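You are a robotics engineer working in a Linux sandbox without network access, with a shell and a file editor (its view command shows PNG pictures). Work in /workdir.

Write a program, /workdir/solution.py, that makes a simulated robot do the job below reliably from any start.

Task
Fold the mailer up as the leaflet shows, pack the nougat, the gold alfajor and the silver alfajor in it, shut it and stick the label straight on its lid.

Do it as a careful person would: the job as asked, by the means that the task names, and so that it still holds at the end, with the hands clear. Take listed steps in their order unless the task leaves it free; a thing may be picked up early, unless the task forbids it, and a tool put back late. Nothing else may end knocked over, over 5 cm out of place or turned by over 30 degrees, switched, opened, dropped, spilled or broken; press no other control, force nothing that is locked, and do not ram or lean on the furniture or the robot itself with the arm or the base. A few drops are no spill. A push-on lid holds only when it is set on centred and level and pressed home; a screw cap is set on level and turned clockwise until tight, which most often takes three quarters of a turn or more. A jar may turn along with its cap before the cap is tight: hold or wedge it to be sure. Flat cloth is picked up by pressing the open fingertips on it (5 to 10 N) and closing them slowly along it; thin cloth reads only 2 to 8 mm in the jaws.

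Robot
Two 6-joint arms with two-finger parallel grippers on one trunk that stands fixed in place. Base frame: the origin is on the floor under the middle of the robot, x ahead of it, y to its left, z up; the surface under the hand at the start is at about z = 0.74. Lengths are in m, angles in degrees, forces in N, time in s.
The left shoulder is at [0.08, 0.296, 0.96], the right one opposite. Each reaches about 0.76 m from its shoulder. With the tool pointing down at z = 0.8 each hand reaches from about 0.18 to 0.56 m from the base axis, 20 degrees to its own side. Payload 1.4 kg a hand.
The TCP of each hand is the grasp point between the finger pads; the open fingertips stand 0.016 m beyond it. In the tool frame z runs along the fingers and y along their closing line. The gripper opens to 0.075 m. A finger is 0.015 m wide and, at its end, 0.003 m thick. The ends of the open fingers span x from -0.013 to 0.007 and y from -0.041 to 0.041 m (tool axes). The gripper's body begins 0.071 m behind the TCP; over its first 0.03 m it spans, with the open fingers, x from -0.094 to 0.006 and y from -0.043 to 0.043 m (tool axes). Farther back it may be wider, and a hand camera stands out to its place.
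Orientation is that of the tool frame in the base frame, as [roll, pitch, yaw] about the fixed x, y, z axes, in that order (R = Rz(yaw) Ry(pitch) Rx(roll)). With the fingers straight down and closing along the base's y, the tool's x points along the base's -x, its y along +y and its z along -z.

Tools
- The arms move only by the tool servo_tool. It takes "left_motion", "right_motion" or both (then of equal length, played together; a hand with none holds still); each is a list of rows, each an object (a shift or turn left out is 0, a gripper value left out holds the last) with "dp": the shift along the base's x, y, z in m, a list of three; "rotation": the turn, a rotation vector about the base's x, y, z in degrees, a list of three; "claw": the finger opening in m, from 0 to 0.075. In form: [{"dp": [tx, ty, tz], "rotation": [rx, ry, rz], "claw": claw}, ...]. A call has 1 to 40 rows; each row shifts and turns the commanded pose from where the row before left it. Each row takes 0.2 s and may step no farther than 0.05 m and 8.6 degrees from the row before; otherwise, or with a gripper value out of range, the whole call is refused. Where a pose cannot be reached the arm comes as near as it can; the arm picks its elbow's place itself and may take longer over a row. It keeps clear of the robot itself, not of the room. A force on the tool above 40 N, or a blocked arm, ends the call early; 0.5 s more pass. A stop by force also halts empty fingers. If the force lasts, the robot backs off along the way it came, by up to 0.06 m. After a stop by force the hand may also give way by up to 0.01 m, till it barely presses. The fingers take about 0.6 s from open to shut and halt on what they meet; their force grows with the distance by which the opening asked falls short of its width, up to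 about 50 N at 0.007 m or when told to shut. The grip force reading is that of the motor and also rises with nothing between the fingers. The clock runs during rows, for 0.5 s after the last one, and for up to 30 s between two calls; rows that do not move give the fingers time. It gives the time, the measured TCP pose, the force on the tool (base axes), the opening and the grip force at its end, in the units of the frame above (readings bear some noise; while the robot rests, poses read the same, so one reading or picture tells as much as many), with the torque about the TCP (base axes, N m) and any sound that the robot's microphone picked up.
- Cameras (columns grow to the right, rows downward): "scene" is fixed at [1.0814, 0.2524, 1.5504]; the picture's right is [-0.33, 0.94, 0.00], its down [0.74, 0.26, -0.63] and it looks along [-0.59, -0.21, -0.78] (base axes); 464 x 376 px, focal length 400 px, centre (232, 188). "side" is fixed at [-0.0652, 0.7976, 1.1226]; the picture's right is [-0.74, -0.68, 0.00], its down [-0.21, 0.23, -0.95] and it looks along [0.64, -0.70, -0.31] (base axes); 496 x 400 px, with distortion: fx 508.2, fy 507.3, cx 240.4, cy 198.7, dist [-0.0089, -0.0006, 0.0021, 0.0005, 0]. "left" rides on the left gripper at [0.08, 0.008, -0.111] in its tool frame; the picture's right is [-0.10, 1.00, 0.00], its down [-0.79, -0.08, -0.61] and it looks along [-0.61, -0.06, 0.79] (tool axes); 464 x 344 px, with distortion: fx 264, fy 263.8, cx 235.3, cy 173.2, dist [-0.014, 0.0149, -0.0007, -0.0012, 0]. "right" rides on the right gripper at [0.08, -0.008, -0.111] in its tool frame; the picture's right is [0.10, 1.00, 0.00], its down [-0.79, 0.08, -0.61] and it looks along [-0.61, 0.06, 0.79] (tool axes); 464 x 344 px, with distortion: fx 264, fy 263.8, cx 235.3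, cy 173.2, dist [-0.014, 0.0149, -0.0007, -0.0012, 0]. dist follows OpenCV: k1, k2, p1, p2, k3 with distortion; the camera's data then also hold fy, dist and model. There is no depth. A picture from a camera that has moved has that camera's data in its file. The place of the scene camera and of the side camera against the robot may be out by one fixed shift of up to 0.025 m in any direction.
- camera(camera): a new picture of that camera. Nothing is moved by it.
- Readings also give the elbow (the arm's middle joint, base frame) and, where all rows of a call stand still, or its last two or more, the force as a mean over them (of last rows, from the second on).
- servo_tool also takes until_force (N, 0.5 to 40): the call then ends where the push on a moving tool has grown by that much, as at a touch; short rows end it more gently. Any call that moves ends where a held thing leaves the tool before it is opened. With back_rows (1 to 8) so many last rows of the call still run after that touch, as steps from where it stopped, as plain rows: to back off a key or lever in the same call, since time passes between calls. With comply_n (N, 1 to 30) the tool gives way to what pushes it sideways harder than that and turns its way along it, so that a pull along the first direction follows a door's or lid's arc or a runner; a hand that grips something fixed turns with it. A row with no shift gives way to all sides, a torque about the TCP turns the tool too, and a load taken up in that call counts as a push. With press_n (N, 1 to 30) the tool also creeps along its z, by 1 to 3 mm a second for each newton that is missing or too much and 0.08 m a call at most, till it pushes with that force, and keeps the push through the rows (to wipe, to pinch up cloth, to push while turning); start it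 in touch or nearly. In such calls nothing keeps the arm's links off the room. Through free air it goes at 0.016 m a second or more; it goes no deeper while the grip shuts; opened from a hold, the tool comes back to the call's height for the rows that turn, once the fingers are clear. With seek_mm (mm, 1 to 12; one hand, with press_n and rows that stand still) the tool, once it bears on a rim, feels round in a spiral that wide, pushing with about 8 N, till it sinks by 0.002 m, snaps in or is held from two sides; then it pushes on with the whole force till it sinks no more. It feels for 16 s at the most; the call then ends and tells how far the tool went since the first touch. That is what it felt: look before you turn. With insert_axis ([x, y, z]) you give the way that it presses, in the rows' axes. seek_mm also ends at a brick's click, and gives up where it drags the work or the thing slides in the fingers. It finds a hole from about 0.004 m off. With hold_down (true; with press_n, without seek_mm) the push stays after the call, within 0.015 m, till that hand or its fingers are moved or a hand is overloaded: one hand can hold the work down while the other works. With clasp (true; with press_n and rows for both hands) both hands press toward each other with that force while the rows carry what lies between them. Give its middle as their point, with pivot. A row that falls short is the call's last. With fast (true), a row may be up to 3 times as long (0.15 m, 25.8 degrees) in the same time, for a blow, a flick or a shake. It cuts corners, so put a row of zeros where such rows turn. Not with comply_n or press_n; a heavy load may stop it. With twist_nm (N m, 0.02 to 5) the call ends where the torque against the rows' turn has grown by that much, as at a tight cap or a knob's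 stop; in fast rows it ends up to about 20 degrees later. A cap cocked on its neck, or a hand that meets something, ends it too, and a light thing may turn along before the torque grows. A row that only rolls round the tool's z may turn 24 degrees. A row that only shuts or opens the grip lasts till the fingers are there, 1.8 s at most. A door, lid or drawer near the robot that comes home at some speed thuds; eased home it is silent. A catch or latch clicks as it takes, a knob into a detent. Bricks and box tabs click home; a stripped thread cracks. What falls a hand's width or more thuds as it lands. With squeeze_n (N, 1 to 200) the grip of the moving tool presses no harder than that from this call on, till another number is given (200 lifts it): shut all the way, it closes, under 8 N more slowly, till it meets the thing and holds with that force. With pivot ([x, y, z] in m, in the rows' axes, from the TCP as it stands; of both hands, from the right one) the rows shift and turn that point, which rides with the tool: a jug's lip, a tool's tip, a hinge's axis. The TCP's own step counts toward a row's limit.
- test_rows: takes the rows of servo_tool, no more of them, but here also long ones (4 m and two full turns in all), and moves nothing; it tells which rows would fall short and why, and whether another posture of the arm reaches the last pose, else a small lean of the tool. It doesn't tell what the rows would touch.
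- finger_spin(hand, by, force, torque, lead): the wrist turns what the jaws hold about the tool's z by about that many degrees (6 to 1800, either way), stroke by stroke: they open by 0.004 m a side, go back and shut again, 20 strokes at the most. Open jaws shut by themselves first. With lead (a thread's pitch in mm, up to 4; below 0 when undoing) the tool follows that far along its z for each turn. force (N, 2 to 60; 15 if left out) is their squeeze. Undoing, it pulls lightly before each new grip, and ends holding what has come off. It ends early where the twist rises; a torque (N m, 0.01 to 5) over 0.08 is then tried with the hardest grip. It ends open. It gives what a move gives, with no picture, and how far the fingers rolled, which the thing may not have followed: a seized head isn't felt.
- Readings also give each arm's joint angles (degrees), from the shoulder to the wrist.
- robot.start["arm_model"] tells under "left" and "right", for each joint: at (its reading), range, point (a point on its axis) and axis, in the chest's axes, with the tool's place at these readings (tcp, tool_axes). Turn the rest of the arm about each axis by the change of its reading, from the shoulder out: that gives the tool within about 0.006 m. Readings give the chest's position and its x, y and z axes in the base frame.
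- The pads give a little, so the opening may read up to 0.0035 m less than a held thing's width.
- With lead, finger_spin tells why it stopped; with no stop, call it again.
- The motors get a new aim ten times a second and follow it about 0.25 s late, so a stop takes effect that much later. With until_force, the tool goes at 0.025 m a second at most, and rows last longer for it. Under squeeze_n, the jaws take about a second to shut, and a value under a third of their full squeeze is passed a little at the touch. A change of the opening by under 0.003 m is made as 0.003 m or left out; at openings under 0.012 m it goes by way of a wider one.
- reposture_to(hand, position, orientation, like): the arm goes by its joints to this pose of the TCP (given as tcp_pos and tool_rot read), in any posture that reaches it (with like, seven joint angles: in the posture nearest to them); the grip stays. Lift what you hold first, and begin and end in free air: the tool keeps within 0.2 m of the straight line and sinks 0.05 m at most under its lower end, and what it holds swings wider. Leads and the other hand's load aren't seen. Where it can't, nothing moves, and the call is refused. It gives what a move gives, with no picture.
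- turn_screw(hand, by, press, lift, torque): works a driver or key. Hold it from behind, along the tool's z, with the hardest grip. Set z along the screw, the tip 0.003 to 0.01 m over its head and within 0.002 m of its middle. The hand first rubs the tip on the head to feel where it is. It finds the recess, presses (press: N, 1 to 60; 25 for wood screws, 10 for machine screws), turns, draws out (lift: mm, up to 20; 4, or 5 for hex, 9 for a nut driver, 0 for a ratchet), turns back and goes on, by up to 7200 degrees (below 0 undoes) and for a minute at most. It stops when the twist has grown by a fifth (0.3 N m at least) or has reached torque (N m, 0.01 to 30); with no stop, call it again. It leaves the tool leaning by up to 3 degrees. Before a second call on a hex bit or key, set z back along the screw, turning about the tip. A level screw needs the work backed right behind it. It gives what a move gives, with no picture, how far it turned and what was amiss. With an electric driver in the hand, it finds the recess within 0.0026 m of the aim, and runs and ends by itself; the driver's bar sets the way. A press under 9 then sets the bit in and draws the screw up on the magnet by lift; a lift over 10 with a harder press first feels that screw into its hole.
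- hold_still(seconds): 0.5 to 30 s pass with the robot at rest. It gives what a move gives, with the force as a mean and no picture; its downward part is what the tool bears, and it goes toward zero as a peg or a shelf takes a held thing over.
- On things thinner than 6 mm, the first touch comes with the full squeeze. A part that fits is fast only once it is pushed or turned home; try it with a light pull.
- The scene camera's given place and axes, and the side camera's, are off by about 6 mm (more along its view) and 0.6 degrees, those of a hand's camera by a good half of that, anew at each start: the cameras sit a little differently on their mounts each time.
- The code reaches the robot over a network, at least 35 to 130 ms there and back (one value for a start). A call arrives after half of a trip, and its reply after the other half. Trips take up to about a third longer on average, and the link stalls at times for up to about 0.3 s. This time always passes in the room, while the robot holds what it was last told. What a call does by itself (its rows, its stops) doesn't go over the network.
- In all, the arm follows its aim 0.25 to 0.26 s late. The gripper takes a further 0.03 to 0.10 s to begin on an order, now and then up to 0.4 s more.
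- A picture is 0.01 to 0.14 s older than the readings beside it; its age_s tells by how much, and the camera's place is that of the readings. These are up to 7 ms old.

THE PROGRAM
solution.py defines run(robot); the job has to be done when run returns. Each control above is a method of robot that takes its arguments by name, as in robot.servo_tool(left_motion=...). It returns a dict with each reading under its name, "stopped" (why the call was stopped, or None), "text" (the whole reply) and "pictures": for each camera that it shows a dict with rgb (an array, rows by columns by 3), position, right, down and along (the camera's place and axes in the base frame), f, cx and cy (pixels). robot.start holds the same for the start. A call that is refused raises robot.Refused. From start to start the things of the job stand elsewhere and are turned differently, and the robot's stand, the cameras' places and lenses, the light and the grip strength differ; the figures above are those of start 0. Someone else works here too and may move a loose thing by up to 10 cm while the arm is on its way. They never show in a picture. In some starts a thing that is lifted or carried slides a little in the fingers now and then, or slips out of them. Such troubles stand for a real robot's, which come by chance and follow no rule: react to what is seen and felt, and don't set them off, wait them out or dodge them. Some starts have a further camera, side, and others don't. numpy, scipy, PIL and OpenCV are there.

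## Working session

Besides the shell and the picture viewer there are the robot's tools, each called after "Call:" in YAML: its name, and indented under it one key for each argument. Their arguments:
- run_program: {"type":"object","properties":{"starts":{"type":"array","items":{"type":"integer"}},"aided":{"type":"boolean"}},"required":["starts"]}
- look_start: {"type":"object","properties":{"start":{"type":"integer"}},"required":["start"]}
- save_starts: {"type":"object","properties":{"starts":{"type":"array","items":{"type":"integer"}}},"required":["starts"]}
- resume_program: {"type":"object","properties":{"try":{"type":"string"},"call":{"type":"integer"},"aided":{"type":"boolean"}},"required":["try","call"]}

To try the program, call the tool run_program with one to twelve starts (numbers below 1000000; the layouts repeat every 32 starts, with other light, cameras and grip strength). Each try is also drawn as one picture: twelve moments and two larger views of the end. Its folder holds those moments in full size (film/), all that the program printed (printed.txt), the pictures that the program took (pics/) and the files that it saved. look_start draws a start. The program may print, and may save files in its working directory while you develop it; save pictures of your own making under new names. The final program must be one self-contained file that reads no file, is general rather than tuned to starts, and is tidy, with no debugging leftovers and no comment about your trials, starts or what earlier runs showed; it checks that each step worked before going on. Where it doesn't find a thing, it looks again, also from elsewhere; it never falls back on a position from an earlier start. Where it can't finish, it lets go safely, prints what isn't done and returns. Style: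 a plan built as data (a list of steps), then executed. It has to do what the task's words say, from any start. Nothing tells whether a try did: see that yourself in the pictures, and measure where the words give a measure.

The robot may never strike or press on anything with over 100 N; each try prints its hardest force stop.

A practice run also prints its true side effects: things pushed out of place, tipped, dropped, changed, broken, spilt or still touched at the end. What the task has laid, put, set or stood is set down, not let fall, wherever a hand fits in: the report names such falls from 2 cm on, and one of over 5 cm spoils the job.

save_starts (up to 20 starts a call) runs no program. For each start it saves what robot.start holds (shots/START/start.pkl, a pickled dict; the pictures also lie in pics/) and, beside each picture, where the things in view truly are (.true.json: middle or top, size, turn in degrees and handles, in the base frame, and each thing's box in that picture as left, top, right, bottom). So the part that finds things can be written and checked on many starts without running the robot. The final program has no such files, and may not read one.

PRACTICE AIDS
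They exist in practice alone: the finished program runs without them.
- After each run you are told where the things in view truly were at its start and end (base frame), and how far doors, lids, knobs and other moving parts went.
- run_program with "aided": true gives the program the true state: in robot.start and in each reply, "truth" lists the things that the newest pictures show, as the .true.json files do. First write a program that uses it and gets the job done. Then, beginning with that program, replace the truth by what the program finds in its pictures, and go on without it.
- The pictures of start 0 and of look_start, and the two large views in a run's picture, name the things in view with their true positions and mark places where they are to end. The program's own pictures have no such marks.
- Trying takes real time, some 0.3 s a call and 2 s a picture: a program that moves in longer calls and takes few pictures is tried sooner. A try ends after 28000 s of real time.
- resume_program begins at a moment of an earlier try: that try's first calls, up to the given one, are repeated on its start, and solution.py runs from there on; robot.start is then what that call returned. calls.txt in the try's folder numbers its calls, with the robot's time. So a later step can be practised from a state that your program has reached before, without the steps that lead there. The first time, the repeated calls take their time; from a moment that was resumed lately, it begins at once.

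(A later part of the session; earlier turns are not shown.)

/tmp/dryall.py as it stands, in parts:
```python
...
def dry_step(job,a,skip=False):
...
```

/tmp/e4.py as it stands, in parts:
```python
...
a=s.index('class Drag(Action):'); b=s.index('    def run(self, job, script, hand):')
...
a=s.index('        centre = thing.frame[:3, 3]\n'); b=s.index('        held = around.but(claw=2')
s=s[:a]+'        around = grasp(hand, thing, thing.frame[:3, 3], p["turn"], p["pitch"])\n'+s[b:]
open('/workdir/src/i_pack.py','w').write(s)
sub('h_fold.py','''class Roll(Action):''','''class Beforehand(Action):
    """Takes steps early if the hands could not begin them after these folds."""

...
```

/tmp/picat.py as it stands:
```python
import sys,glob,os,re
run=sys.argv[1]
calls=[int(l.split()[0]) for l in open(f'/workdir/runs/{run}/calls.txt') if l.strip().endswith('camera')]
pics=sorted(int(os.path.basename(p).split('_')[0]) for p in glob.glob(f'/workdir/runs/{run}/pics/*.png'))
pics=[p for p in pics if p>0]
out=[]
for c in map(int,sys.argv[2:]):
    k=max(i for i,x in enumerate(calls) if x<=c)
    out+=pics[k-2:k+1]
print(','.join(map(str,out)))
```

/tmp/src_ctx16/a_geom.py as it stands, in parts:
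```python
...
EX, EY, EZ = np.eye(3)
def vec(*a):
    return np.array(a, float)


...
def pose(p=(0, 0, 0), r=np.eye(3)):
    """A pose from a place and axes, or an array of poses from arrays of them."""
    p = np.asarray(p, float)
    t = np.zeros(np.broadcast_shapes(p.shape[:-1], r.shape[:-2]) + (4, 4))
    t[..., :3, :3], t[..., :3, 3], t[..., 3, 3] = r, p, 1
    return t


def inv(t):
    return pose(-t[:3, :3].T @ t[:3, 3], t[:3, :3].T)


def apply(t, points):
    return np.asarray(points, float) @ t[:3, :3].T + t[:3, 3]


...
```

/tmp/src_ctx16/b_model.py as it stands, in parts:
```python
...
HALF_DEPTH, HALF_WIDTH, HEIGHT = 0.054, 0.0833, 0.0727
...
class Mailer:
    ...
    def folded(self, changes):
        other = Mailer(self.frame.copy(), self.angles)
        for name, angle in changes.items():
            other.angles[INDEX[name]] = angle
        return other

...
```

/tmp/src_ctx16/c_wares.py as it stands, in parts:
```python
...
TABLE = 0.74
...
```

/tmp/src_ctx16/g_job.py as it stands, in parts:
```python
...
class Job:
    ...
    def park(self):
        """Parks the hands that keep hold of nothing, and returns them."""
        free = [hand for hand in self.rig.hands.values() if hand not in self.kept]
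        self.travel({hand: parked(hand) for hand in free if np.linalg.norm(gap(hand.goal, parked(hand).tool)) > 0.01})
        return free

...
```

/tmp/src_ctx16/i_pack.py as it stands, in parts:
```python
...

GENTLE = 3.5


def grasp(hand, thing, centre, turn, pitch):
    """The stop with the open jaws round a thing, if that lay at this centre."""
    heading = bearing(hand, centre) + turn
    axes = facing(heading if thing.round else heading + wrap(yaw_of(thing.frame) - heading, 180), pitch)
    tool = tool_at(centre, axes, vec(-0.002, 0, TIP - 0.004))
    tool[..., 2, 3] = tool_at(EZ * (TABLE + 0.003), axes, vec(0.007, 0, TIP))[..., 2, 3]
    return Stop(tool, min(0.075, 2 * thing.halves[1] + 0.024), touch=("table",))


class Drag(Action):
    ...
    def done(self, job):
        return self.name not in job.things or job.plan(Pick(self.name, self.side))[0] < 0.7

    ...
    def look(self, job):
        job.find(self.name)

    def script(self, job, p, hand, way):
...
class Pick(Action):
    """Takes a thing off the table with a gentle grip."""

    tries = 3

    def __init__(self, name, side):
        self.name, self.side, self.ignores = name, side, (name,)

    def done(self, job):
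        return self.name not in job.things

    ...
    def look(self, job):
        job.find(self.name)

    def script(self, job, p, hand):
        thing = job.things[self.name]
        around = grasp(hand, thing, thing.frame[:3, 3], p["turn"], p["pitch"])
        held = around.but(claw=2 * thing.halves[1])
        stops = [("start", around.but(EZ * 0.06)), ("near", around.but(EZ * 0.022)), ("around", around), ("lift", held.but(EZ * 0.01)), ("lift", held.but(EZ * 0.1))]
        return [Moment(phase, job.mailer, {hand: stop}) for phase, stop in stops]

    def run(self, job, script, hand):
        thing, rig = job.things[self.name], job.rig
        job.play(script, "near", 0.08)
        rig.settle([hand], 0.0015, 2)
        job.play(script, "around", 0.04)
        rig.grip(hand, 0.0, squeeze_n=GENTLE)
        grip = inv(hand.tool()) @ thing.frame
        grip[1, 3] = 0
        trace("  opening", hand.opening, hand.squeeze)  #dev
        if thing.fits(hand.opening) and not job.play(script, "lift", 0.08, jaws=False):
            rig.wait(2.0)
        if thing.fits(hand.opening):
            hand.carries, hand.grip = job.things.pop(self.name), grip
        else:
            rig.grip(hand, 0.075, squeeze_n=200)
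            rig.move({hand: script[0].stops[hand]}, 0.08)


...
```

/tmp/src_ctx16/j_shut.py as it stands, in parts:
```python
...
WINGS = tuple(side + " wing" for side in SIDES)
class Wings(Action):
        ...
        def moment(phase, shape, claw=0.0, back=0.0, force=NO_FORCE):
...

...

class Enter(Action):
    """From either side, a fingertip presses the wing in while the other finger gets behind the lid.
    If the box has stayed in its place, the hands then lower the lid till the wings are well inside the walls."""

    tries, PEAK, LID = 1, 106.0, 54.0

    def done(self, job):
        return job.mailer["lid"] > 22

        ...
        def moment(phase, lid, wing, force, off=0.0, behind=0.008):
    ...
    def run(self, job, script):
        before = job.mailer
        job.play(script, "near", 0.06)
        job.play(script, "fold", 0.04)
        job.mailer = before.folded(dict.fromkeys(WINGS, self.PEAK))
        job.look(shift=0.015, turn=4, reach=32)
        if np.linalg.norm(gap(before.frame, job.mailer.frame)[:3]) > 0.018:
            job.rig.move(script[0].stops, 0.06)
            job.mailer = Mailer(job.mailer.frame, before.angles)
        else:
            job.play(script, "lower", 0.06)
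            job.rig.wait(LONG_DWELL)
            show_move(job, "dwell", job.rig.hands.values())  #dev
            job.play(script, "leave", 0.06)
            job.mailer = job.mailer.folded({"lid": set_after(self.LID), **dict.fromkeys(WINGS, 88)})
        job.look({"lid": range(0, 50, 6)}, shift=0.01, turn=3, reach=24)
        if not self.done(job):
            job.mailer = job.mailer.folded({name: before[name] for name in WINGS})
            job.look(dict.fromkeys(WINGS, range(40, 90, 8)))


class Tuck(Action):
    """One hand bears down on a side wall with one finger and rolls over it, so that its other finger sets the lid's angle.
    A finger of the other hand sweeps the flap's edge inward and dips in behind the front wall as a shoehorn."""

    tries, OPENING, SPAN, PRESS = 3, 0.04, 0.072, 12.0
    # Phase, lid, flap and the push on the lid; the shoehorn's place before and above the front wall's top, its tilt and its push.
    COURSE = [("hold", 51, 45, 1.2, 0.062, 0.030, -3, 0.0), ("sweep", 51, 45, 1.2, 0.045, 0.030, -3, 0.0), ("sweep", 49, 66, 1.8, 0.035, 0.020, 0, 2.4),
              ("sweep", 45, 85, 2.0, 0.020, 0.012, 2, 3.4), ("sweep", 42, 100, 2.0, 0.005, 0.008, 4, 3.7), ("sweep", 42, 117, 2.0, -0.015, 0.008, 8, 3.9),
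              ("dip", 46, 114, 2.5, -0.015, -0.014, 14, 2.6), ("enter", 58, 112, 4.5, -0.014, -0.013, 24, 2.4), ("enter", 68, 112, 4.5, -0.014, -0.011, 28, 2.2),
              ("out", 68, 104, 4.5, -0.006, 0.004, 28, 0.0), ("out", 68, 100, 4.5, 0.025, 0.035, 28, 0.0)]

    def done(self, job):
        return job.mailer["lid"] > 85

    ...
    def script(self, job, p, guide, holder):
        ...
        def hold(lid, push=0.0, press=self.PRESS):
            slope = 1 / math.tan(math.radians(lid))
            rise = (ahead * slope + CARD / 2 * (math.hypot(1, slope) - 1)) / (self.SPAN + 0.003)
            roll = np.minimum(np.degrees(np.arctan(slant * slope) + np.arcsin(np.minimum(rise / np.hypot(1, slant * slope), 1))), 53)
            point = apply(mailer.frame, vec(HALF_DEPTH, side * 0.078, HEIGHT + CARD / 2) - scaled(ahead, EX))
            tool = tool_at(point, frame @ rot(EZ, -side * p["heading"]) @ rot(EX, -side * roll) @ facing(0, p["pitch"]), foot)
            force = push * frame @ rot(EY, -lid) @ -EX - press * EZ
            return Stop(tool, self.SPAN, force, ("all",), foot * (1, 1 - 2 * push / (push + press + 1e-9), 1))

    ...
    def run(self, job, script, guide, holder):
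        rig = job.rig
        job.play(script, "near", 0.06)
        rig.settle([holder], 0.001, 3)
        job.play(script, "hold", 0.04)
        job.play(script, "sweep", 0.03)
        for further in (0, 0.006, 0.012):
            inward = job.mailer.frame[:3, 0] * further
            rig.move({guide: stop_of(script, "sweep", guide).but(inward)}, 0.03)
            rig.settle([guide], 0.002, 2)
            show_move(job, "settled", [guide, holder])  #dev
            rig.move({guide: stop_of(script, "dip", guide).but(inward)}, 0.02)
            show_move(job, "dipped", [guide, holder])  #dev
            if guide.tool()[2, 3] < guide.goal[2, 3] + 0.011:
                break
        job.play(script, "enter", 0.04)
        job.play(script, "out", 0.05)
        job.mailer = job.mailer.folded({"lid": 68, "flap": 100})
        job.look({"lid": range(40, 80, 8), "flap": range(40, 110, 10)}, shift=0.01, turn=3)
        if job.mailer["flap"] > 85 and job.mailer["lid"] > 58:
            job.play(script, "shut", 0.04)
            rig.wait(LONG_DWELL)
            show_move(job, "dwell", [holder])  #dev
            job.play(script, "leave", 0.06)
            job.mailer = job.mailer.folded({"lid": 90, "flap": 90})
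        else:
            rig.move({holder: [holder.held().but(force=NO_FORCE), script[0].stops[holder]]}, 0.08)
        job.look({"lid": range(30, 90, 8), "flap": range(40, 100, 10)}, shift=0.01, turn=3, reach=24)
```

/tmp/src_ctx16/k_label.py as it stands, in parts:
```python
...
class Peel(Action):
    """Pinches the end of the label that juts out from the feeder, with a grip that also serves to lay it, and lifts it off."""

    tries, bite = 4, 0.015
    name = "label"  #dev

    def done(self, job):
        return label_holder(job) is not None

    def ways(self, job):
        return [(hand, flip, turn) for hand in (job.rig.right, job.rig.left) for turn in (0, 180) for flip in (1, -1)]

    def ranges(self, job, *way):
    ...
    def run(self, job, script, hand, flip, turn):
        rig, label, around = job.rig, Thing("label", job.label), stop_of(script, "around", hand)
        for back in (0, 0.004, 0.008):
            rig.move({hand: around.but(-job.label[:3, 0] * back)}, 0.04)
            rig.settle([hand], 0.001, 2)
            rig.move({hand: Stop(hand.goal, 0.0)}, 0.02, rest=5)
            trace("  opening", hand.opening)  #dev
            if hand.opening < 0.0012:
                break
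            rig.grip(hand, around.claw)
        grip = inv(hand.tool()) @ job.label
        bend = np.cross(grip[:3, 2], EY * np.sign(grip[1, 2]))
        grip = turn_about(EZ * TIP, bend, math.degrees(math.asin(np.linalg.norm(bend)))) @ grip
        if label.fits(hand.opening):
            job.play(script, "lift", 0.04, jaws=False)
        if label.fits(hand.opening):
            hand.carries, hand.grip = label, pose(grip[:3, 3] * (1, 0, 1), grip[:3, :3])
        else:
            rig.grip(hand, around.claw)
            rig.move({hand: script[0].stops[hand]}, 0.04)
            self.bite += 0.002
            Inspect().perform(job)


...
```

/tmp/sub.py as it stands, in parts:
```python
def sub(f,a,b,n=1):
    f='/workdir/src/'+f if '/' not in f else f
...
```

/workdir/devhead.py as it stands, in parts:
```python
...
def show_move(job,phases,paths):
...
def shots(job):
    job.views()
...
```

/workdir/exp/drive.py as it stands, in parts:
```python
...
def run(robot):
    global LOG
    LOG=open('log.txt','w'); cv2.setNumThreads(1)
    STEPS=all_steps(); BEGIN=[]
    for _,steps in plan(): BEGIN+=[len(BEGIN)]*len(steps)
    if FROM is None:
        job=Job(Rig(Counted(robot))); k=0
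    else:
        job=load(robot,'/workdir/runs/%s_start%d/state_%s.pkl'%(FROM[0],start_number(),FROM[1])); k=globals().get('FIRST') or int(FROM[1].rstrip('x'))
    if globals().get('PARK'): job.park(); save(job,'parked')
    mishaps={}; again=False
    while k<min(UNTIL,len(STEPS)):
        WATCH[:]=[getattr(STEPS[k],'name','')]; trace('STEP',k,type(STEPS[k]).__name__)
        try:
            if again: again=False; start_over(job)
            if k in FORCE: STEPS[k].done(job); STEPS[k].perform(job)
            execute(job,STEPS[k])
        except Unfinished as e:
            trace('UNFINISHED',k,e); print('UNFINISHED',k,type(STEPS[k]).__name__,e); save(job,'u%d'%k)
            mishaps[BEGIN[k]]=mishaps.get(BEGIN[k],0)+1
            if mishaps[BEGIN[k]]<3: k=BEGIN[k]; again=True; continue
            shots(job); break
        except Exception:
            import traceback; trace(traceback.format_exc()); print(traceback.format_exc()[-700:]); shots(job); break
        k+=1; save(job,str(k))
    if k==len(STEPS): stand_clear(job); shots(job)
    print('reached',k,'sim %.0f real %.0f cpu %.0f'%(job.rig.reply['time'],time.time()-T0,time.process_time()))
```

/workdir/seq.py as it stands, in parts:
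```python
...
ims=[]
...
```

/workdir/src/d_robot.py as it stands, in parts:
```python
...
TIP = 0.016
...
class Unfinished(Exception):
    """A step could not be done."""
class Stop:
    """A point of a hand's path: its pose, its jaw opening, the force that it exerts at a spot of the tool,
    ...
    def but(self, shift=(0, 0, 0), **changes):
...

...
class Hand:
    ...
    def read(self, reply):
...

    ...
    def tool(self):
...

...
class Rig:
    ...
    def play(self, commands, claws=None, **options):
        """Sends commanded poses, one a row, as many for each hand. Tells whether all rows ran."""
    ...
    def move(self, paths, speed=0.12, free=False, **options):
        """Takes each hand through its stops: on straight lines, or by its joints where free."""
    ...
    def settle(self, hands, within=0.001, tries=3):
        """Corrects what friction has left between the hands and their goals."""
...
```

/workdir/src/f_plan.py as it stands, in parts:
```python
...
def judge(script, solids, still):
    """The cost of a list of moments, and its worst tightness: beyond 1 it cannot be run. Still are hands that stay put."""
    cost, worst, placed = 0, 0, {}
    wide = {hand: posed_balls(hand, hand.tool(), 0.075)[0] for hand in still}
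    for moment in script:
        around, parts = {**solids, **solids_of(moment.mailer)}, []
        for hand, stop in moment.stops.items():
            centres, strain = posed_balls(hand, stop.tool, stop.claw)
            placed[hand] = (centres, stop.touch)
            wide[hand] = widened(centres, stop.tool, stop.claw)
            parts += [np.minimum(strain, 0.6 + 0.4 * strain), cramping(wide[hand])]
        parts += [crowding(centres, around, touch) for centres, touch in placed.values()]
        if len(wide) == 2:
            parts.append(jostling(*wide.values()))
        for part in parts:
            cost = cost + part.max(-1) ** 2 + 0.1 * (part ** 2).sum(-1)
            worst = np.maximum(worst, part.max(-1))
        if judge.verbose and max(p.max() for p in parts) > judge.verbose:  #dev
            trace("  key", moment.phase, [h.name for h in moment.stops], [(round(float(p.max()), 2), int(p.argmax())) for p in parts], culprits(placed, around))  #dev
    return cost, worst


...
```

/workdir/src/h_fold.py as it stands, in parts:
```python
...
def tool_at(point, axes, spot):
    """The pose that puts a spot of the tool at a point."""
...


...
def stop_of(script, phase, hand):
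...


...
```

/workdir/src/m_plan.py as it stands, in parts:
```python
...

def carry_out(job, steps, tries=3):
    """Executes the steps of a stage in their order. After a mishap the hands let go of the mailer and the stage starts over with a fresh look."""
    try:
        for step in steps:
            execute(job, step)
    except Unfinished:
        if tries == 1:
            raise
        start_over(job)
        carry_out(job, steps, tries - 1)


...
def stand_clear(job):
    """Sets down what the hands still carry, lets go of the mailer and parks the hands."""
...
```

```bash
cd /workdir && grep -h -A3 "^PLAN Pick" runs/07[35]*/log.txt | grep -E "seek" | cut -c1-70 | sort | awk '{$1=$1};1' | paste - - | column -t -s$'\t' | head -30; cat src/c_wares.py; python3 seq.py 075_start197 $(python3 /tmp/picat.py 075_start197 484 495) | tail -1
```

```text
# ---------------------------------------------------------------- finding the other things

TABLE = 0.74
LABEL_LENGTH, LABEL_WIDTH = 0.085, 0.055
TABLE_MIDDLE, TABLE_HALVES = vec(0.5, 0, TABLE), vec(0.42, 0.62)


def rectangle(length, width):
    return np.array([(1, 1), (-1, 1), (-1, -1), (1, -1)]) * (length / 2, width / 2)


DISC = np.array([(math.cos(a), math.sin(a)) for a in np.radians(range(0, 360, 10))])
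# Each thing's half sizes, the outline and height of its top, the tints of its middle, its rim and its ground, and the turns that it may have.
Look = namedtuple("Look", "halves outline top middle rim ground turns")
LOOKS = {"label": Look(vec(LABEL_LENGTH, LABEL_WIDTH, 0) / 2, rectangle(LABEL_LENGTH, LABEL_WIDTH), 0.075, "white", "white", "dark", range(-60, 61, 12)),
         "nougat": Look(vec(0.0425, 0.02, 0.008), rectangle(0.085, 0.04), 0.016, "red", "red", "bare", range(-90, 90, 15)),
         "gold alfajor": Look(vec(0.0275, 0.0275, 0.009), DISC * 0.025, 0.018, "grey", "yellow", "bare", (0,)),
         "silver alfajor": Look(vec(0.0275, 0.0275, 0.009), DISC * 0.025, 0.018, "grey", "grey", "bare", (0,))}


def ramp(value, low, high):
    return np.clip((value - low) / (high - low), 0, 1)


class Patch:
    """A piece of a plane as a view shows it from straight above."""

    def __init__(self, view, frame, halves, cell):
        self.frame, self.cell = frame, cell
        self.grid = np.stack(np.meshgrid(*(np.arange(-n, n + 1) * cell for n in np.round(np.asarray(halves) / cell)), [0.0], indexing="ij"), -1)[:, :, 0]
        pixels, depth = view.project(apply(frame, self.grid.reshape(-1, 3)))
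        pixels = pixels.reshape(*self.grid.shape[:2], 2)
        self.seen = view.within(pixels, 2) & (depth.reshape(pixels.shape[:2]) > 0.05) & (sample(view.hidden, pixels) == 0)
        self.colour, self.teal = np.log(sample(view.rgb, pixels) + 8), sample(view.teal, pixels)

    def tints(self, wood):
        """How much of each tint every cell shows, from 0 to 1, given the table's colour in this view."""
        red, green, blue = np.moveaxis(cv2.GaussianBlur(self.colour, (0, 0), 0.7) - wood, -1, 0)
        plain, purple, light = 1 - ramp(self.teal, 0.3, 0.6), red + blue - 2 * green, ramp(green, -0.9, -0.5)
        grey, bright = ramp(blue - red, 0.1, 0.28) * plain, ramp(green, -0.28, -0.08)
        timber = (1 - ramp(np.abs(blue - red), 0.12, 0.22)) * (1 - ramp(np.abs(purple), 0.15, 0.25)) * light
        tints = {"grey": grey, "white": grey * bright, "yellow": ramp(green - blue, 0.08, 0.3), "red": np.maximum(ramp(purple, 0.2, 0.5), 0.6 * grey * bright),
                 "bare": np.maximum(timber, 1 - plain), "dark": grey * (1 - bright)}
        return {name: (tint * self.seen).astype(np.float32) for name, tint in tints.items()}

    def edges(self):
        """The edges' strength, times the cosine and the sine of twice their direction."""
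        smooth = cv2.GaussianBlur(self.colour, (0, 0), 0.8)
        gx, gy = (cv2.Sobel(smooth, cv2.CV_32F, *d) / (8000 * self.cell) for d in ((0, 1), (1, 0)))
        doubled = ((gx + 1j * gy) ** 2).sum(-1)
        doubled *= self.seen * ramp(np.abs(doubled) ** 0.25, 0.1, 0.5) / (np.abs(doubled) + 1e-9)
        return doubled.real.astype(np.float32), doubled.imag.astype(np.float32)


def wood_colour(view):
    """The logarithm of the table's colour in a view."""
    patch = Patch(view, pose(TABLE_MIDDLE), (0.22, 0.45), 0.008)
    colours = patch.colour[patch.seen & (patch.teal < 0.2)]
    if len(colours) < 50:
        return np.log(vec(200, 160, 105))
    colours = colours[colours[:, 1] >= np.percentile(colours[:, 1], 85) - 0.5]
    return np.median(colours[colours[:, 2] - colours[:, 0] <= np.percentile(colours[:, 2] - colours[:, 0], 65)], 0)


def stencils(outline, turn, foot, cell):
    """Weights over a thing's middle, its rim, its surroundings and its edges. Foot is where its base shows beside its top."""
    half = int(np.abs(outline).max() * 1.3 / cell + (np.linalg.norm(foot) + 0.014) / cell) + 2
    top = outline @ rot(EZ, turn)[:2, :2].T
    hull = cv2.convexHull(np.float32(np.vstack([top, top + foot])))[:, 0]
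    fine = 4 * (2 * half + 1)

    def filled(polygon):
        image = np.zeros((fine, fine), np.uint8)
        cv2.fillConvexPoly(image, np.round((polygon[:, ::-1] / cell * 4 + fine / 2 - 0.5) * 8).astype(np.int32), 255, shift=3)
        return cv2.resize(image, (2 * half + 1,) * 2, interpolation=cv2.INTER_AREA) / np.float32(255)

    middle, face, whole = filled(top * 0.72), filled(top), filled(hull)
    beyond = cv2.distanceTransform(np.uint8(whole < 0.5), cv2.DIST_L2, 3) * cell
    areas = [middle, face - middle, np.float32((beyond > 0.003 + cell) & (beyond < 0.012 + 2 * cell))]
    slopes = [cv2.Sobel(area, cv2.CV_32F, 0, 1) + 1j * cv2.Sobel(area, cv2.CV_32F, 1, 0) for area in [face, whole] + [middle, middle] * (len(outline) > 4)]
    lines = sum(slope ** 2 / (np.abs(slope) + 1e-9) for slope in slopes) / sum(np.abs(slope).sum() for slope in slopes)
    return [area / area.sum() for area in areas] + [np.float32(lines.real), np.float32(lines.imag)]


def likeness(view, look, frame, halves, cell, turns, solid=False):
    """How much each cell of a plane looks like the middle of a thing's top, from 0 to 1, for each turn; and how much of such a top shows."""
    patch = Patch(view, frame, halves, cell)
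    tints, sight = patch.tints(wood_colour(view)), apply(inv(frame), view.pose[:3, 3])
    seen, scores = np.float32(patch.seen), []
    if not seen.any():
        return np.zeros((len(turns), *seen.shape)), seen, patch.grid

    def summed(layer, weight):
        return cv2.filter2D(layer, -1, weight, borderType=cv2.BORDER_CONSTANT)

    edges = patch.edges()
    for turn in turns:
        middle, rim, around, *lines = stencils(look.outline, turn, np.clip(solid * 2 * look.halves[2] * sight[:2] / sight[2], -0.03, 0.03), cell)
        colour = np.minimum(summed(tints[look.middle], middle), 1.3 * summed(tints[look.rim], rim)) - 0.7 * summed(tints[look.rim] + (1 - seen) / 2, around)
        outline = sum(summed(*pair) for pair in zip(edges, lines))
        scores.append(np.sqrt(np.maximum(colour, 0) * np.maximum(outline, 0)) * ramp(summed(tints[look.ground] + (1 - seen) / 3, around), 0.15, 0.5))
    return np.array(scores), ramp(summed(seen, (middle + rim) / 2), 0.75, 0.95), patch.grid


def spot(views, look, frame, halves):
    """Where on the plane of a frame, within these half sizes, the views agree on the top of a thing: how well, and its frame there."""
    total, count = 0, 0.3
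    for view in views:
        scores, shown, grid = likeness(view, look, frame, np.add(halves, 0.06), 0.004, look.turns)
        total, count = total + shown * maximum_filter(scores, (1, 5, 5)), count + shown
    merit = uniform_filter(total / count * (np.abs(grid[..., :2]) <= halves).all(-1), (1, 3, 3))
    turn, *cell = np.unravel_index(merit.argmax(), merit.shape)
    frame = frame @ pose(grid[tuple(cell)], rot(EZ, look.turns[turn]))
    shifts, weights, total, count = [np.zeros(6)], [1e-6], 0, 0.2
    for view in views:
        found = frame
        for turns in ((-9, -6, -3, 0, 3, 6, 9), (-2, -1, 0, 1, 2)) if len(look.turns) > 1 else ((0,),):
            scores, shown, grid = likeness(view, look, found, (0.09, 0.09), 0.001, turns, True)
            scores *= np.linalg.norm(grid, axis=-1) < 0.022
            turn, *cell = np.unravel_index(scores.argmax(), scores.shape)
            found, shown = found @ pose(grid[tuple(cell)], rot(EZ, turns[turn])), shown[90, 90]
            if scores.max() < 0.2:
                break
        nearness = np.linalg.norm(view.pose[:3, 3] - frame[:3, 3]) ** -1
        total, count = total + shown * scores.max(), count + shown
        shifts.append(gap(frame, found))
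        weights.append((shown + 0.01) * (scores.max() * nearness) ** 4)
    return float(total / count), nudge(frame, np.average(shifts, 0, weights))


def best_corner(gains, cell, towards):
    """The corner of the quarter of the table's plane, reaching toward these signs, that holds the greatest gains."""
    sums = gains[::-towards[0], ::-towards[1]].cumsum(0).cumsum(1)[::-towards[0], ::-towards[1]]
    return TABLE_MIDDLE[:2] + (np.array(np.unravel_index(sums.argmax(), sums.shape)) - np.array(sums.shape) // 2) * cell


def find_bounds(views, cell=0.005):
    """The table's near left corner, and that of the leaflet, behind which no view shows bare table."""
    patches = [Patch(view, pose(TABLE_MIDDLE), TABLE_HALVES, cell) for view in views]
    x, y, _ = np.moveaxis(patches[0].grid + TABLE_MIDDLE, -1, 0)
    # A camera that is nearer than the edge takes the table's front face for a part of its top.
    trust = [patch.seen * np.where((x < view.pose[0, 3] + 0.01) | (x > 0.4), 1, 0.2) for view, patch in zip(views, patches)]
    seen = np.sum(trust, 0)
    share = sum(weight * patch.tints(wood_colour(view))["bare"] for weight, view, patch in zip(trust, views, patches)) / np.maximum(seen, 0.1)
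    table = best_corner((share - 0.6) * np.minimum(seen, 2) * ((x < 0.42) | (y > 0.2)) * (y > -0.45), cell, (1, -1))
    leaflet = best_corner((0.45 - share) * np.minimum(seen, 3) * (x > 0.56) * (y > -0.4) * (y < table[1] - 0.1), cell, (1, -1))
    return table, leafletbash: column: command not found
```

View /workdir/v/a.png

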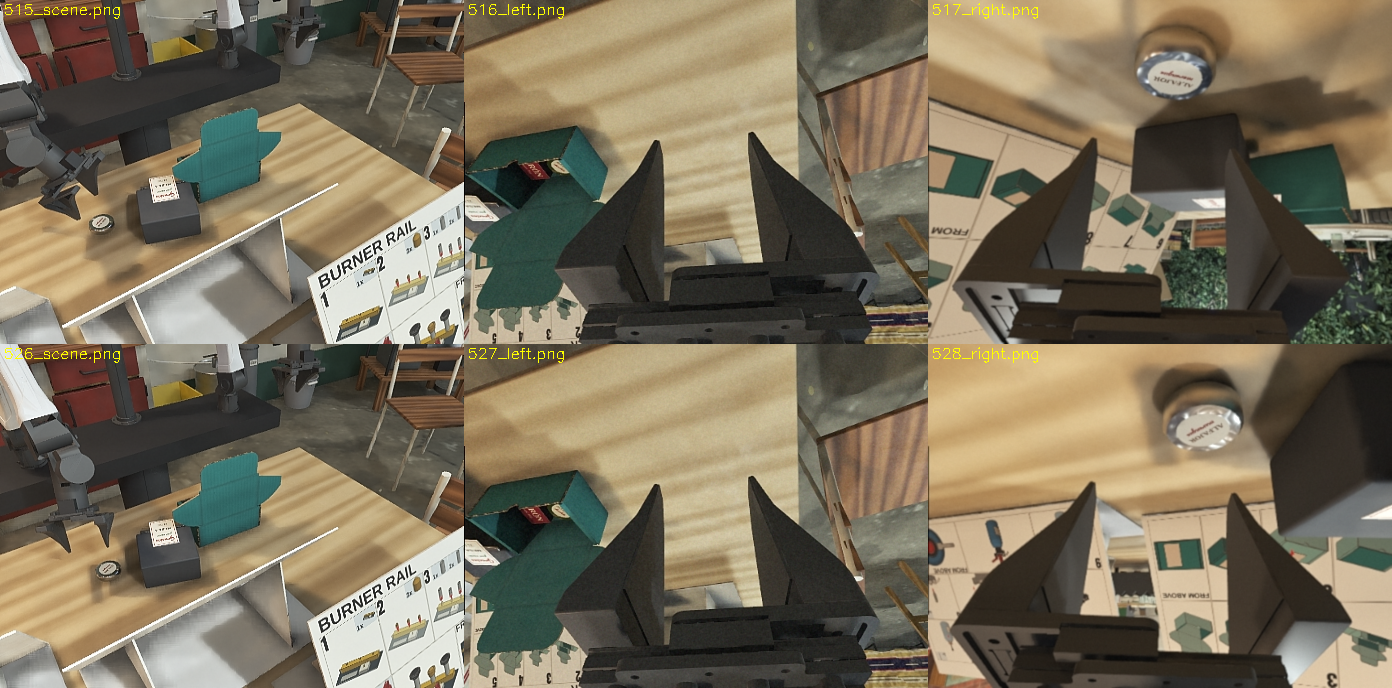

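```bash
cd /workdir && for f in runs/07[35]*/log.txt; do awk -v r=$(echo $f | cut -d/ -f2) '/^STEP/{on=($3=="Pick")} on&&/^PLAN/{t=$0; sub(/.*turn=/,"",t); sub(/ call.*/,"",t)} on&&/seek/{s=$0} on&&/opening/{print r, t, s, $2}' $f; done | sed 's/  */ /g; s/ alfajor//' | cut -c1-110; cat src/e_calib.py
```

```text
073_start162 -50.8 pitch=34 seek nougat 0.57 [0.497 0.364] -62 err [1. 1.] -1 0.0384
073_start162 35.7 pitch=34 seek gold 0.54 [ 0.451 -0.321] 0 err [3. 0.] 0 0.0
073_start162 -18.7 pitch=34 seek gold 0.64 [ 0.439 -0.374] 0 err [ 2. -1.] 0 0.0545
073_start168 -47.9 pitch=34 seek nougat 0.49 [0.605 0.306] -3 err [ 3. -1.] -0 0.0381
073_start168 7.38 pitch=34 seek gold 0.40 [ 0.349 -0.152] 0 err [-5. -3.] 0 0.0538
073_start168 71.4 pitch=34 seek silver 0.61 [ 0.345 -0.241] 0 err [-5. -4.] 0 0.0541
073_start173 81.2 pitch=34 seek nougat 0.61 [0.635 0.371] 38 err [15. 6.] -0 0.0393
073_start173 27.6 pitch=34 seek gold 0.39 [ 0.397 -0.156] 0 err [-6. -3.] 0 0.0536
073_start173 -18.9 pitch=34 seek silver 0.46 [ 0.366 -0.28 ] 0 err [-10. -2.] 0 0.0541
075_start193 66.5 pitch=34 seek nougat 0.51 [0.568 0.329] 80 err [-1. -0.] -3 0.0384
075_start193 3.51 pitch=34 seek gold 0.41 [ 0.579 -0.114] 0 err [-2. -1.] 0 0.0546
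075_start193 24.2 pitch=34 seek silver 0.63 [ 0.39 -0.257] 0 err [-6. -2.] -0 0.0536
075_start194 -110 pitch=34 seek nougat 0.70 [0.583 0.368] -61 err [ 4. -2.] -1 0.0382
075_start194 21.4 pitch=34 seek gold 0.59 [ 0.453 -0.32 ] 0 err [ 1. -0.] 0 0.0542
075_start194 75.8 pitch=38 seek silver 0.51 [ 0.591 -0.275] 0 err [1. 0.] -0 0.0548
075_start197 99.4 pitch=36.3 seek nougat 0.63 [0.584 0.339] -95 err [1. 6.] 1 0.0382
075_start197 49.4 pitch=34 seek gold 0.53 [ 0.312 -0.136] 0 err [ -2. -10.] 0 0.0536
075_start197 42.3 pitch=34 seek silver 0.61 [ 0.419 -0.286] 0 err [ -9. -12.] 0 0.0
075_start197 -25.3 pitch=34 seek silver 0.60 [ 0.432 -0.266] 0 err [-12. -2.] 0 0.0503
075_start197 69.7 pitch=34 seek silver 0.51 [ 0.441 -0.281] 0 err [ -4. -12.] 0 0.0
075_start197 51.9 pitch=34 seek silver 0.62 [ 0.443 -0.263] 0 err [ -9. -13.] 0 0.0
075_start197 64.2 pitch=34 seek silver 0.40 [ 0.456 -0.242] 0 err [-4. -7.] 0 0.0536
075_start202 -56.3 pitch=34 seek nougat 0.55 [0.526 0.21 ] -56 err [-6. 4.] -0 0.0375
075_start202 -49.9 pitch=34 seek gold 0.54 [ 0.526 -0.251] 0 err [-6. -1.] -0 0.0545
075_start202 -44.6 pitch=34 seek silver 0.56 [ 0.32 -0.44] 0 err [-8. -2.] -0 0.0537
075_start202 -47.2 pitch=34 seek silver 0.56 [ 0.325 -0.439] 0 err [-6. -3.] -0 0.0537
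075_start215 -7.73 pitch=34 seek nougat 0.58 [0.607 0.186] -77 err [ 2. -4.] -0 0.0381
075_start215 73 pitch=37.5 seek gold 0.58 [ 0.251 -0.233] 0 err [-5. -2.] 0 0.0
075_start215 79 pitch=38 seek gold 0.58 [ 0.25 -0.233] 0 err [-6. -2.] 0 0.0546
075_start215 21.8 pitch=34 seek silver 0.52 [ 0.395 -0.444] 0 err [-2. -0.] -0 0.0536


# ---------------------------------------------------------------- getting the bearings

def facing(heading, pitch=0.0, roll=0.0):
    """Tool axes: the camera looks toward heading; pitch swings the fingers that way, roll to its left."""
    return rot(EZ, heading) @ rot(EY, np.negative(pitch)) @ rot(EX, roll) @ DOWN


def bearing(hand, point):
    """The direction in which the hand's arm stretches to reach a point."""
    away = np.asarray(point) - hand.chain.points[0]
    return np.degrees(np.arctan2(away[..., 1], away[..., 0]))


def leaning(hand, point, heading, lean):
    """Tool axes with the fingers swung away from the arm's own shoulder."""
    toward = bearing(hand, point)
    return rot(rot(EZ, toward) @ EY, -lean) @ facing(heading)


def looking_at(point, axes, height, slant=0.42):
    """The tool pose at that height over a point from which the hand's camera sees the point well."""
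    sight, eye_to_tool = turned(axes, (-slant, 0, 0.9)), -turned(axes, (0.08, 0, -0.11))
    return pose(point + sight * (height - eye_to_tool[..., 2:]) / sight[..., 2:] + eye_to_tool, axes)


def parked(hand):
    return Stop(pose((0.27, hand.side * 0.36, 0.99), facing(-hand.side * 10, 12)))


# Where the left hand goes to look over the table, the right one opposite: x, y, z, heading, pitch, roll.
LOOKOUTS = [(0.31, 0.19, 1.05, 80, -10, -15), (0.45, 0.22, 1.08, -50, 15, 20), (0.36, 0.37, 1.06, -70, -10, 20),
            (0.37, 0.47, 1.08, -60, 0, 20), (0.31, 0.49, 1.05, -60, 0, 15)]


def survey(rig, hands):
    """Pictures of the whole table, from the fixed camera and from these hands, which are parked before and after."""
    views = [rig.view(rig.fixed[0])]
    for x, y, z, heading, pitch, roll in LOOKOUTS:
        rig.move({hand: Stop(pose((x, hand.side * y, z), facing(hand.side * heading, pitch, hand.side * roll)), 0.0) for hand in hands}, 0.25, free=True)
        views += [rig.view(hand.name) for hand in hands]
    rig.move({hand: parked(hand) for hand in hands}, 0.25, free=True)
    return views


def sightings(rig, hand, blank):
    """Pictures of the flat blank from several postures of one arm, each located against the blank, with the weight of that pose."""
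    views, hand.calibrated = [], False
    for turn, lean, ahead, across, height in ((0, 5, 0.03, 0, 0.17), (50, 15, 0.0, 0.03, 0.13), (-50, 15, 0.05, 0.03, 0.13),
                                              (0, 25, 0.03, -0.02, 0.12), (0, -8, 0.0, 0.09, 0.12)):
        point = apply(blank.frame, (ahead, hand.side * across, 0))
        for extra in range(0, 45, 3):
            target = looking_at(point, leaning(hand, point, bearing(hand, point) + turn, lean + extra), height)
            joints, miss = hand.solve(target, spare=0.05)
            if miss < 0.001 and joints[2] > math.radians(38):
                break
            point = point - rot(EZ, bearing(hand, point)) @ EX * 0.006
        rig.move({hand: Stop(target, 0.075)}, 0.25, free=True)
        views.append(rig.view(hand.name))
    hand.mount = mount_from_fingers(views, hand.nominal_mount, hand.opening)
    fits, floor = [Fit([view], blank).run(40) for view in views], np.diag([0.0004] * 3 + [0.0015] * 3) ** 2
    trace(hand.name, [fit.agreement[0] for fit in fits])  #dev
    return [(view, np.linalg.cholesky(np.linalg.inv(fit.covariance[-6:, -6:] + floor)).T)
            for view, fit in zip(views, fits) if fit.agreement[0][0] > 80 and fit.share() > 0.7]


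def solve_offsets(rig, rounds):
    """From rounds of sightings, each with the blank's frame: each hand's joint offsets and change of mount, the last round's true frame, and the misfit."""
    spread = np.r_[np.tile(np.r_[np.radians([1.5, 1.0, 1.0, 1.5, 1.5, 3.5]), [0.0004] * 3, [0.002] * 3], 2), np.tile([0.05, 0.05, 0.0005, 0.2], len(rounds))]

    def parts(x):
        hands = {hand: (own[:6], pose(own[6:9], rot_exp(own[9:]))) for hand, own in zip(rig.hands.values(), x[:24].reshape(2, 12))}
        return hands, [nudge(frame, vec(*own[:3], 0, 0, own[3])) for (frame, _), own in zip(rounds, x[24:].reshape(-1, 4))]

    def misses(x):
        hands, frames = parts(x)
        out = []
        for placed, (frame, seen) in zip(frames, rounds):
            for view, weight in seen:
                hand = rig.hands[view.name]
                offset, change = hands[hand]
                camera = hand.chain.forward(view.motor + offset - BACKLASH * view.lean) @ hand.mount @ change
                out.append(weight @ gap(camera, placed @ inv(frame) @ view.pose))
        return np.concatenate(out + [x / spread])

    result = least_squares(misses, np.zeros(len(spread)), x_scale=spread, loss="soft_l1", f_scale=2)
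    hands, frames = parts(result.x)
    misfits = np.sqrt(np.mean(result.fun[:-len(spread)].reshape(-1, 6) ** 2, 1))
    trace("calibration", misfits.round(1), np.degrees(result.x[:6]).round(1), np.degrees(result.x[12:18]).round(1), result.x[24:])  #dev
    return hands, frames[-1], float(np.percentile(misfits, 75))
```

```bash
cd /workdir && python3 - <<'EOF'
exec(open('/tmp/sub.py').read())
sub('i_pack.py','''    tool[..., 2, 3] = tool_at(EZ * (TABLE + 0.003), axes, vec(0.007, 0, TIP))[..., 2, 3]
    return Stop(tool, min(0.075, 2 * thing.halves[1] + 0.024), touch=("table",))''','''    tool[..., 2, 3] = tool_at(EZ * (TABLE + 0.003), axes, HEEL)[..., 2, 3]
    return Stop(tool, min(0.075, 2 * thing.halves[1] + 0.024), touch=("table",))''')
sub('i_pack.py','''GENTLE = 3.5
''','''GENTLE = 3.5
HEEL = vec(0.007, 0, TIP)
''')
sub('i_pack.py','''    """Takes a thing off the table with a gentle grip."""''','''    """Takes a thing off the table with a gentle grip. A touch of the table tells how much higher the hand is than it reads,
    and so how much farther along the line of sight the thing lies."""''')
sub('i_pack.py','''        thing, rig = job.things[self.name], job.rig
        job.play(script, "near", 0.08)
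        rig.settle([hand], 0.0015, 2)
        job.play(script, "around", 0.04)
        rig.grip(hand, 0.0, squeeze_n=GENTLE)
        grip = inv(hand.tool()) @ thing.frame
''','''        thing, rig, around = job.things[self.name], job.rig, stop_of(script, "around", hand)
        sight = thing.frame[:3, 3] - (hand.tool() @ hand.mount)[:3, 3]
        job.play(script, "near", 0.08)
        rig.settle([hand], 0.0015, 2)
        rig.move({hand: [around, around.but(-EZ * 0.004, force=-3 * EZ)]}, 0.04)
        farther = sight / sight[2] * np.clip(apply(hand.tool(), HEEL)[2] - TABLE, -0.012, 0.008)
        show_move(job, "felt %s" % (1000 * farther).round(), [hand])  #dev
        rig.move({hand: [around.but(EZ * farther[2]), around.but(farther)]}, 0.03)
        rig.settle([hand], 0.002, 2)
        show_move(job, "around", [hand])  #dev
        rig.grip(hand, 0.0, squeeze_n=GENTLE)
        grip = inv(hand.tool()) @ pose(farther) @ thing.frame
''')
# Tuck
sub('j_shut.py','''class Enter(Action):''','''LID_ENTERED = 22.0


def look_at_lid(job):
    """Brings the lid and the flap up to date. Where the lid has swung back, the wings are out of the box."""
    job.look({"lid": range(0, 90, 7), "flap": range(40, 130, 10)}, shift=0.015, turn=4, reach=32)
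    if job.mailer["lid"] < LID_ENTERED:
        job.mailer = job.mailer.folded(dict.fromkeys(WINGS, 62))
        job.look(dict.fromkeys(WINGS, range(40, 90, 8)))


class Enter(Action):''')
sub('j_shut.py','return job.mailer["lid"] > 22','return job.mailer["lid"] >= LID_ENTERED')
sub('j_shut.py','''        job.look({"lid": range(0, 50, 6)}, shift=0.01, turn=3, reach=24)
        if not self.done(job):
            job.mailer = job.mailer.folded({name: before[name] for name in WINGS})
            job.look(dict.fromkeys(WINGS, range(40, 90, 8)))
''','''        look_at_lid(job)
''')
sub('j_shut.py','tries, OPENING, SPAN, PRESS = 3, 0.04','tries, OPENING, SPAN, PRESS = 1, 0.04')
sub('j_shut.py','return job.mailer["lid"] > 85','return job.mailer["lid"] > 78')
sub('j_shut.py','side * 0.078, HEIGHT','side * 0.077, HEIGHT')
sub('j_shut.py','''        job.play(script, "sweep", 0.03)
        for further''','''        for moment in script:
            if moment.phase == "sweep":
                self.check_hold(job, script, holder)
                rig.move(moment.stops, 0.03)
                show_move(job, "sweep", [guide, holder])  #dev
        self.check_hold(job, script, holder)
        for further''')
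sub('j_shut.py','''        job.play(script, "out", 0.05)
''','''        job.play(script, "out", 0.05)
        self.check_hold(job, script, holder)
''')
sub('j_shut.py','''        job.look({"lid": range(30, 90, 8), "flap": range(40, 100, 10)}, shift=0.01, turn=3, reach=24)
''','''        look_at_lid(job)

    def check_hold(self, job, script, holder):
        """If the finger has slipped off the side wall, both hands back away."""
        if holder.tool()[2, 3] < holder.goal[2, 3] - 0.02:
            job.rig.move({holder: Stop(holder.tool()).but(job.mailer.frame[:3, 1] * holder.side * 0.02)}, 0.06)
            job.rig.move(script[0].stops, 0.06)
            job.park()
            look_at_lid(job)
            raise Unfinished("a finger slips off the side wall")
''')
sub('m_plan.py','def carry_out(job, steps, tries=3):','def carry_out(job, steps, tries=4):')
sub('/workdir/exp/drive.py','mishaps[BEGIN[k]]<3','mishaps[BEGIN[k]]<4')
sub('/workdir/exp/drive.py','''            shots(job); break
        except Exception:''','''            shots(job); stand_clear(job); break
        except Exception:''')
sub('/tmp/dryall.py',"    if isinstance(a,Beforehand): return None if skip or a.done(job) else 'Early '+' '.join(dry_step(job,b) for b in a.steps)\n","")
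sub('k_label.py','''    tries, bite = 4, 0.015
''','''    tries, bite, misses = 4, 0.015, 0
''')
sub('k_label.py','''            rig.move({hand: around.but(-job.label[:3, 0] * back)}, 0.04)
''','''            rig.move({hand: around.but(-job.label[:3, 0] * back)}, 0.04)
''')
EOF
grep -n "def perform" -A8 src/j_shut.py | head; grep -n "misses" src/k_label.py
```

```text
69:    tries, bite, misses = 4, 0.015, 0
```

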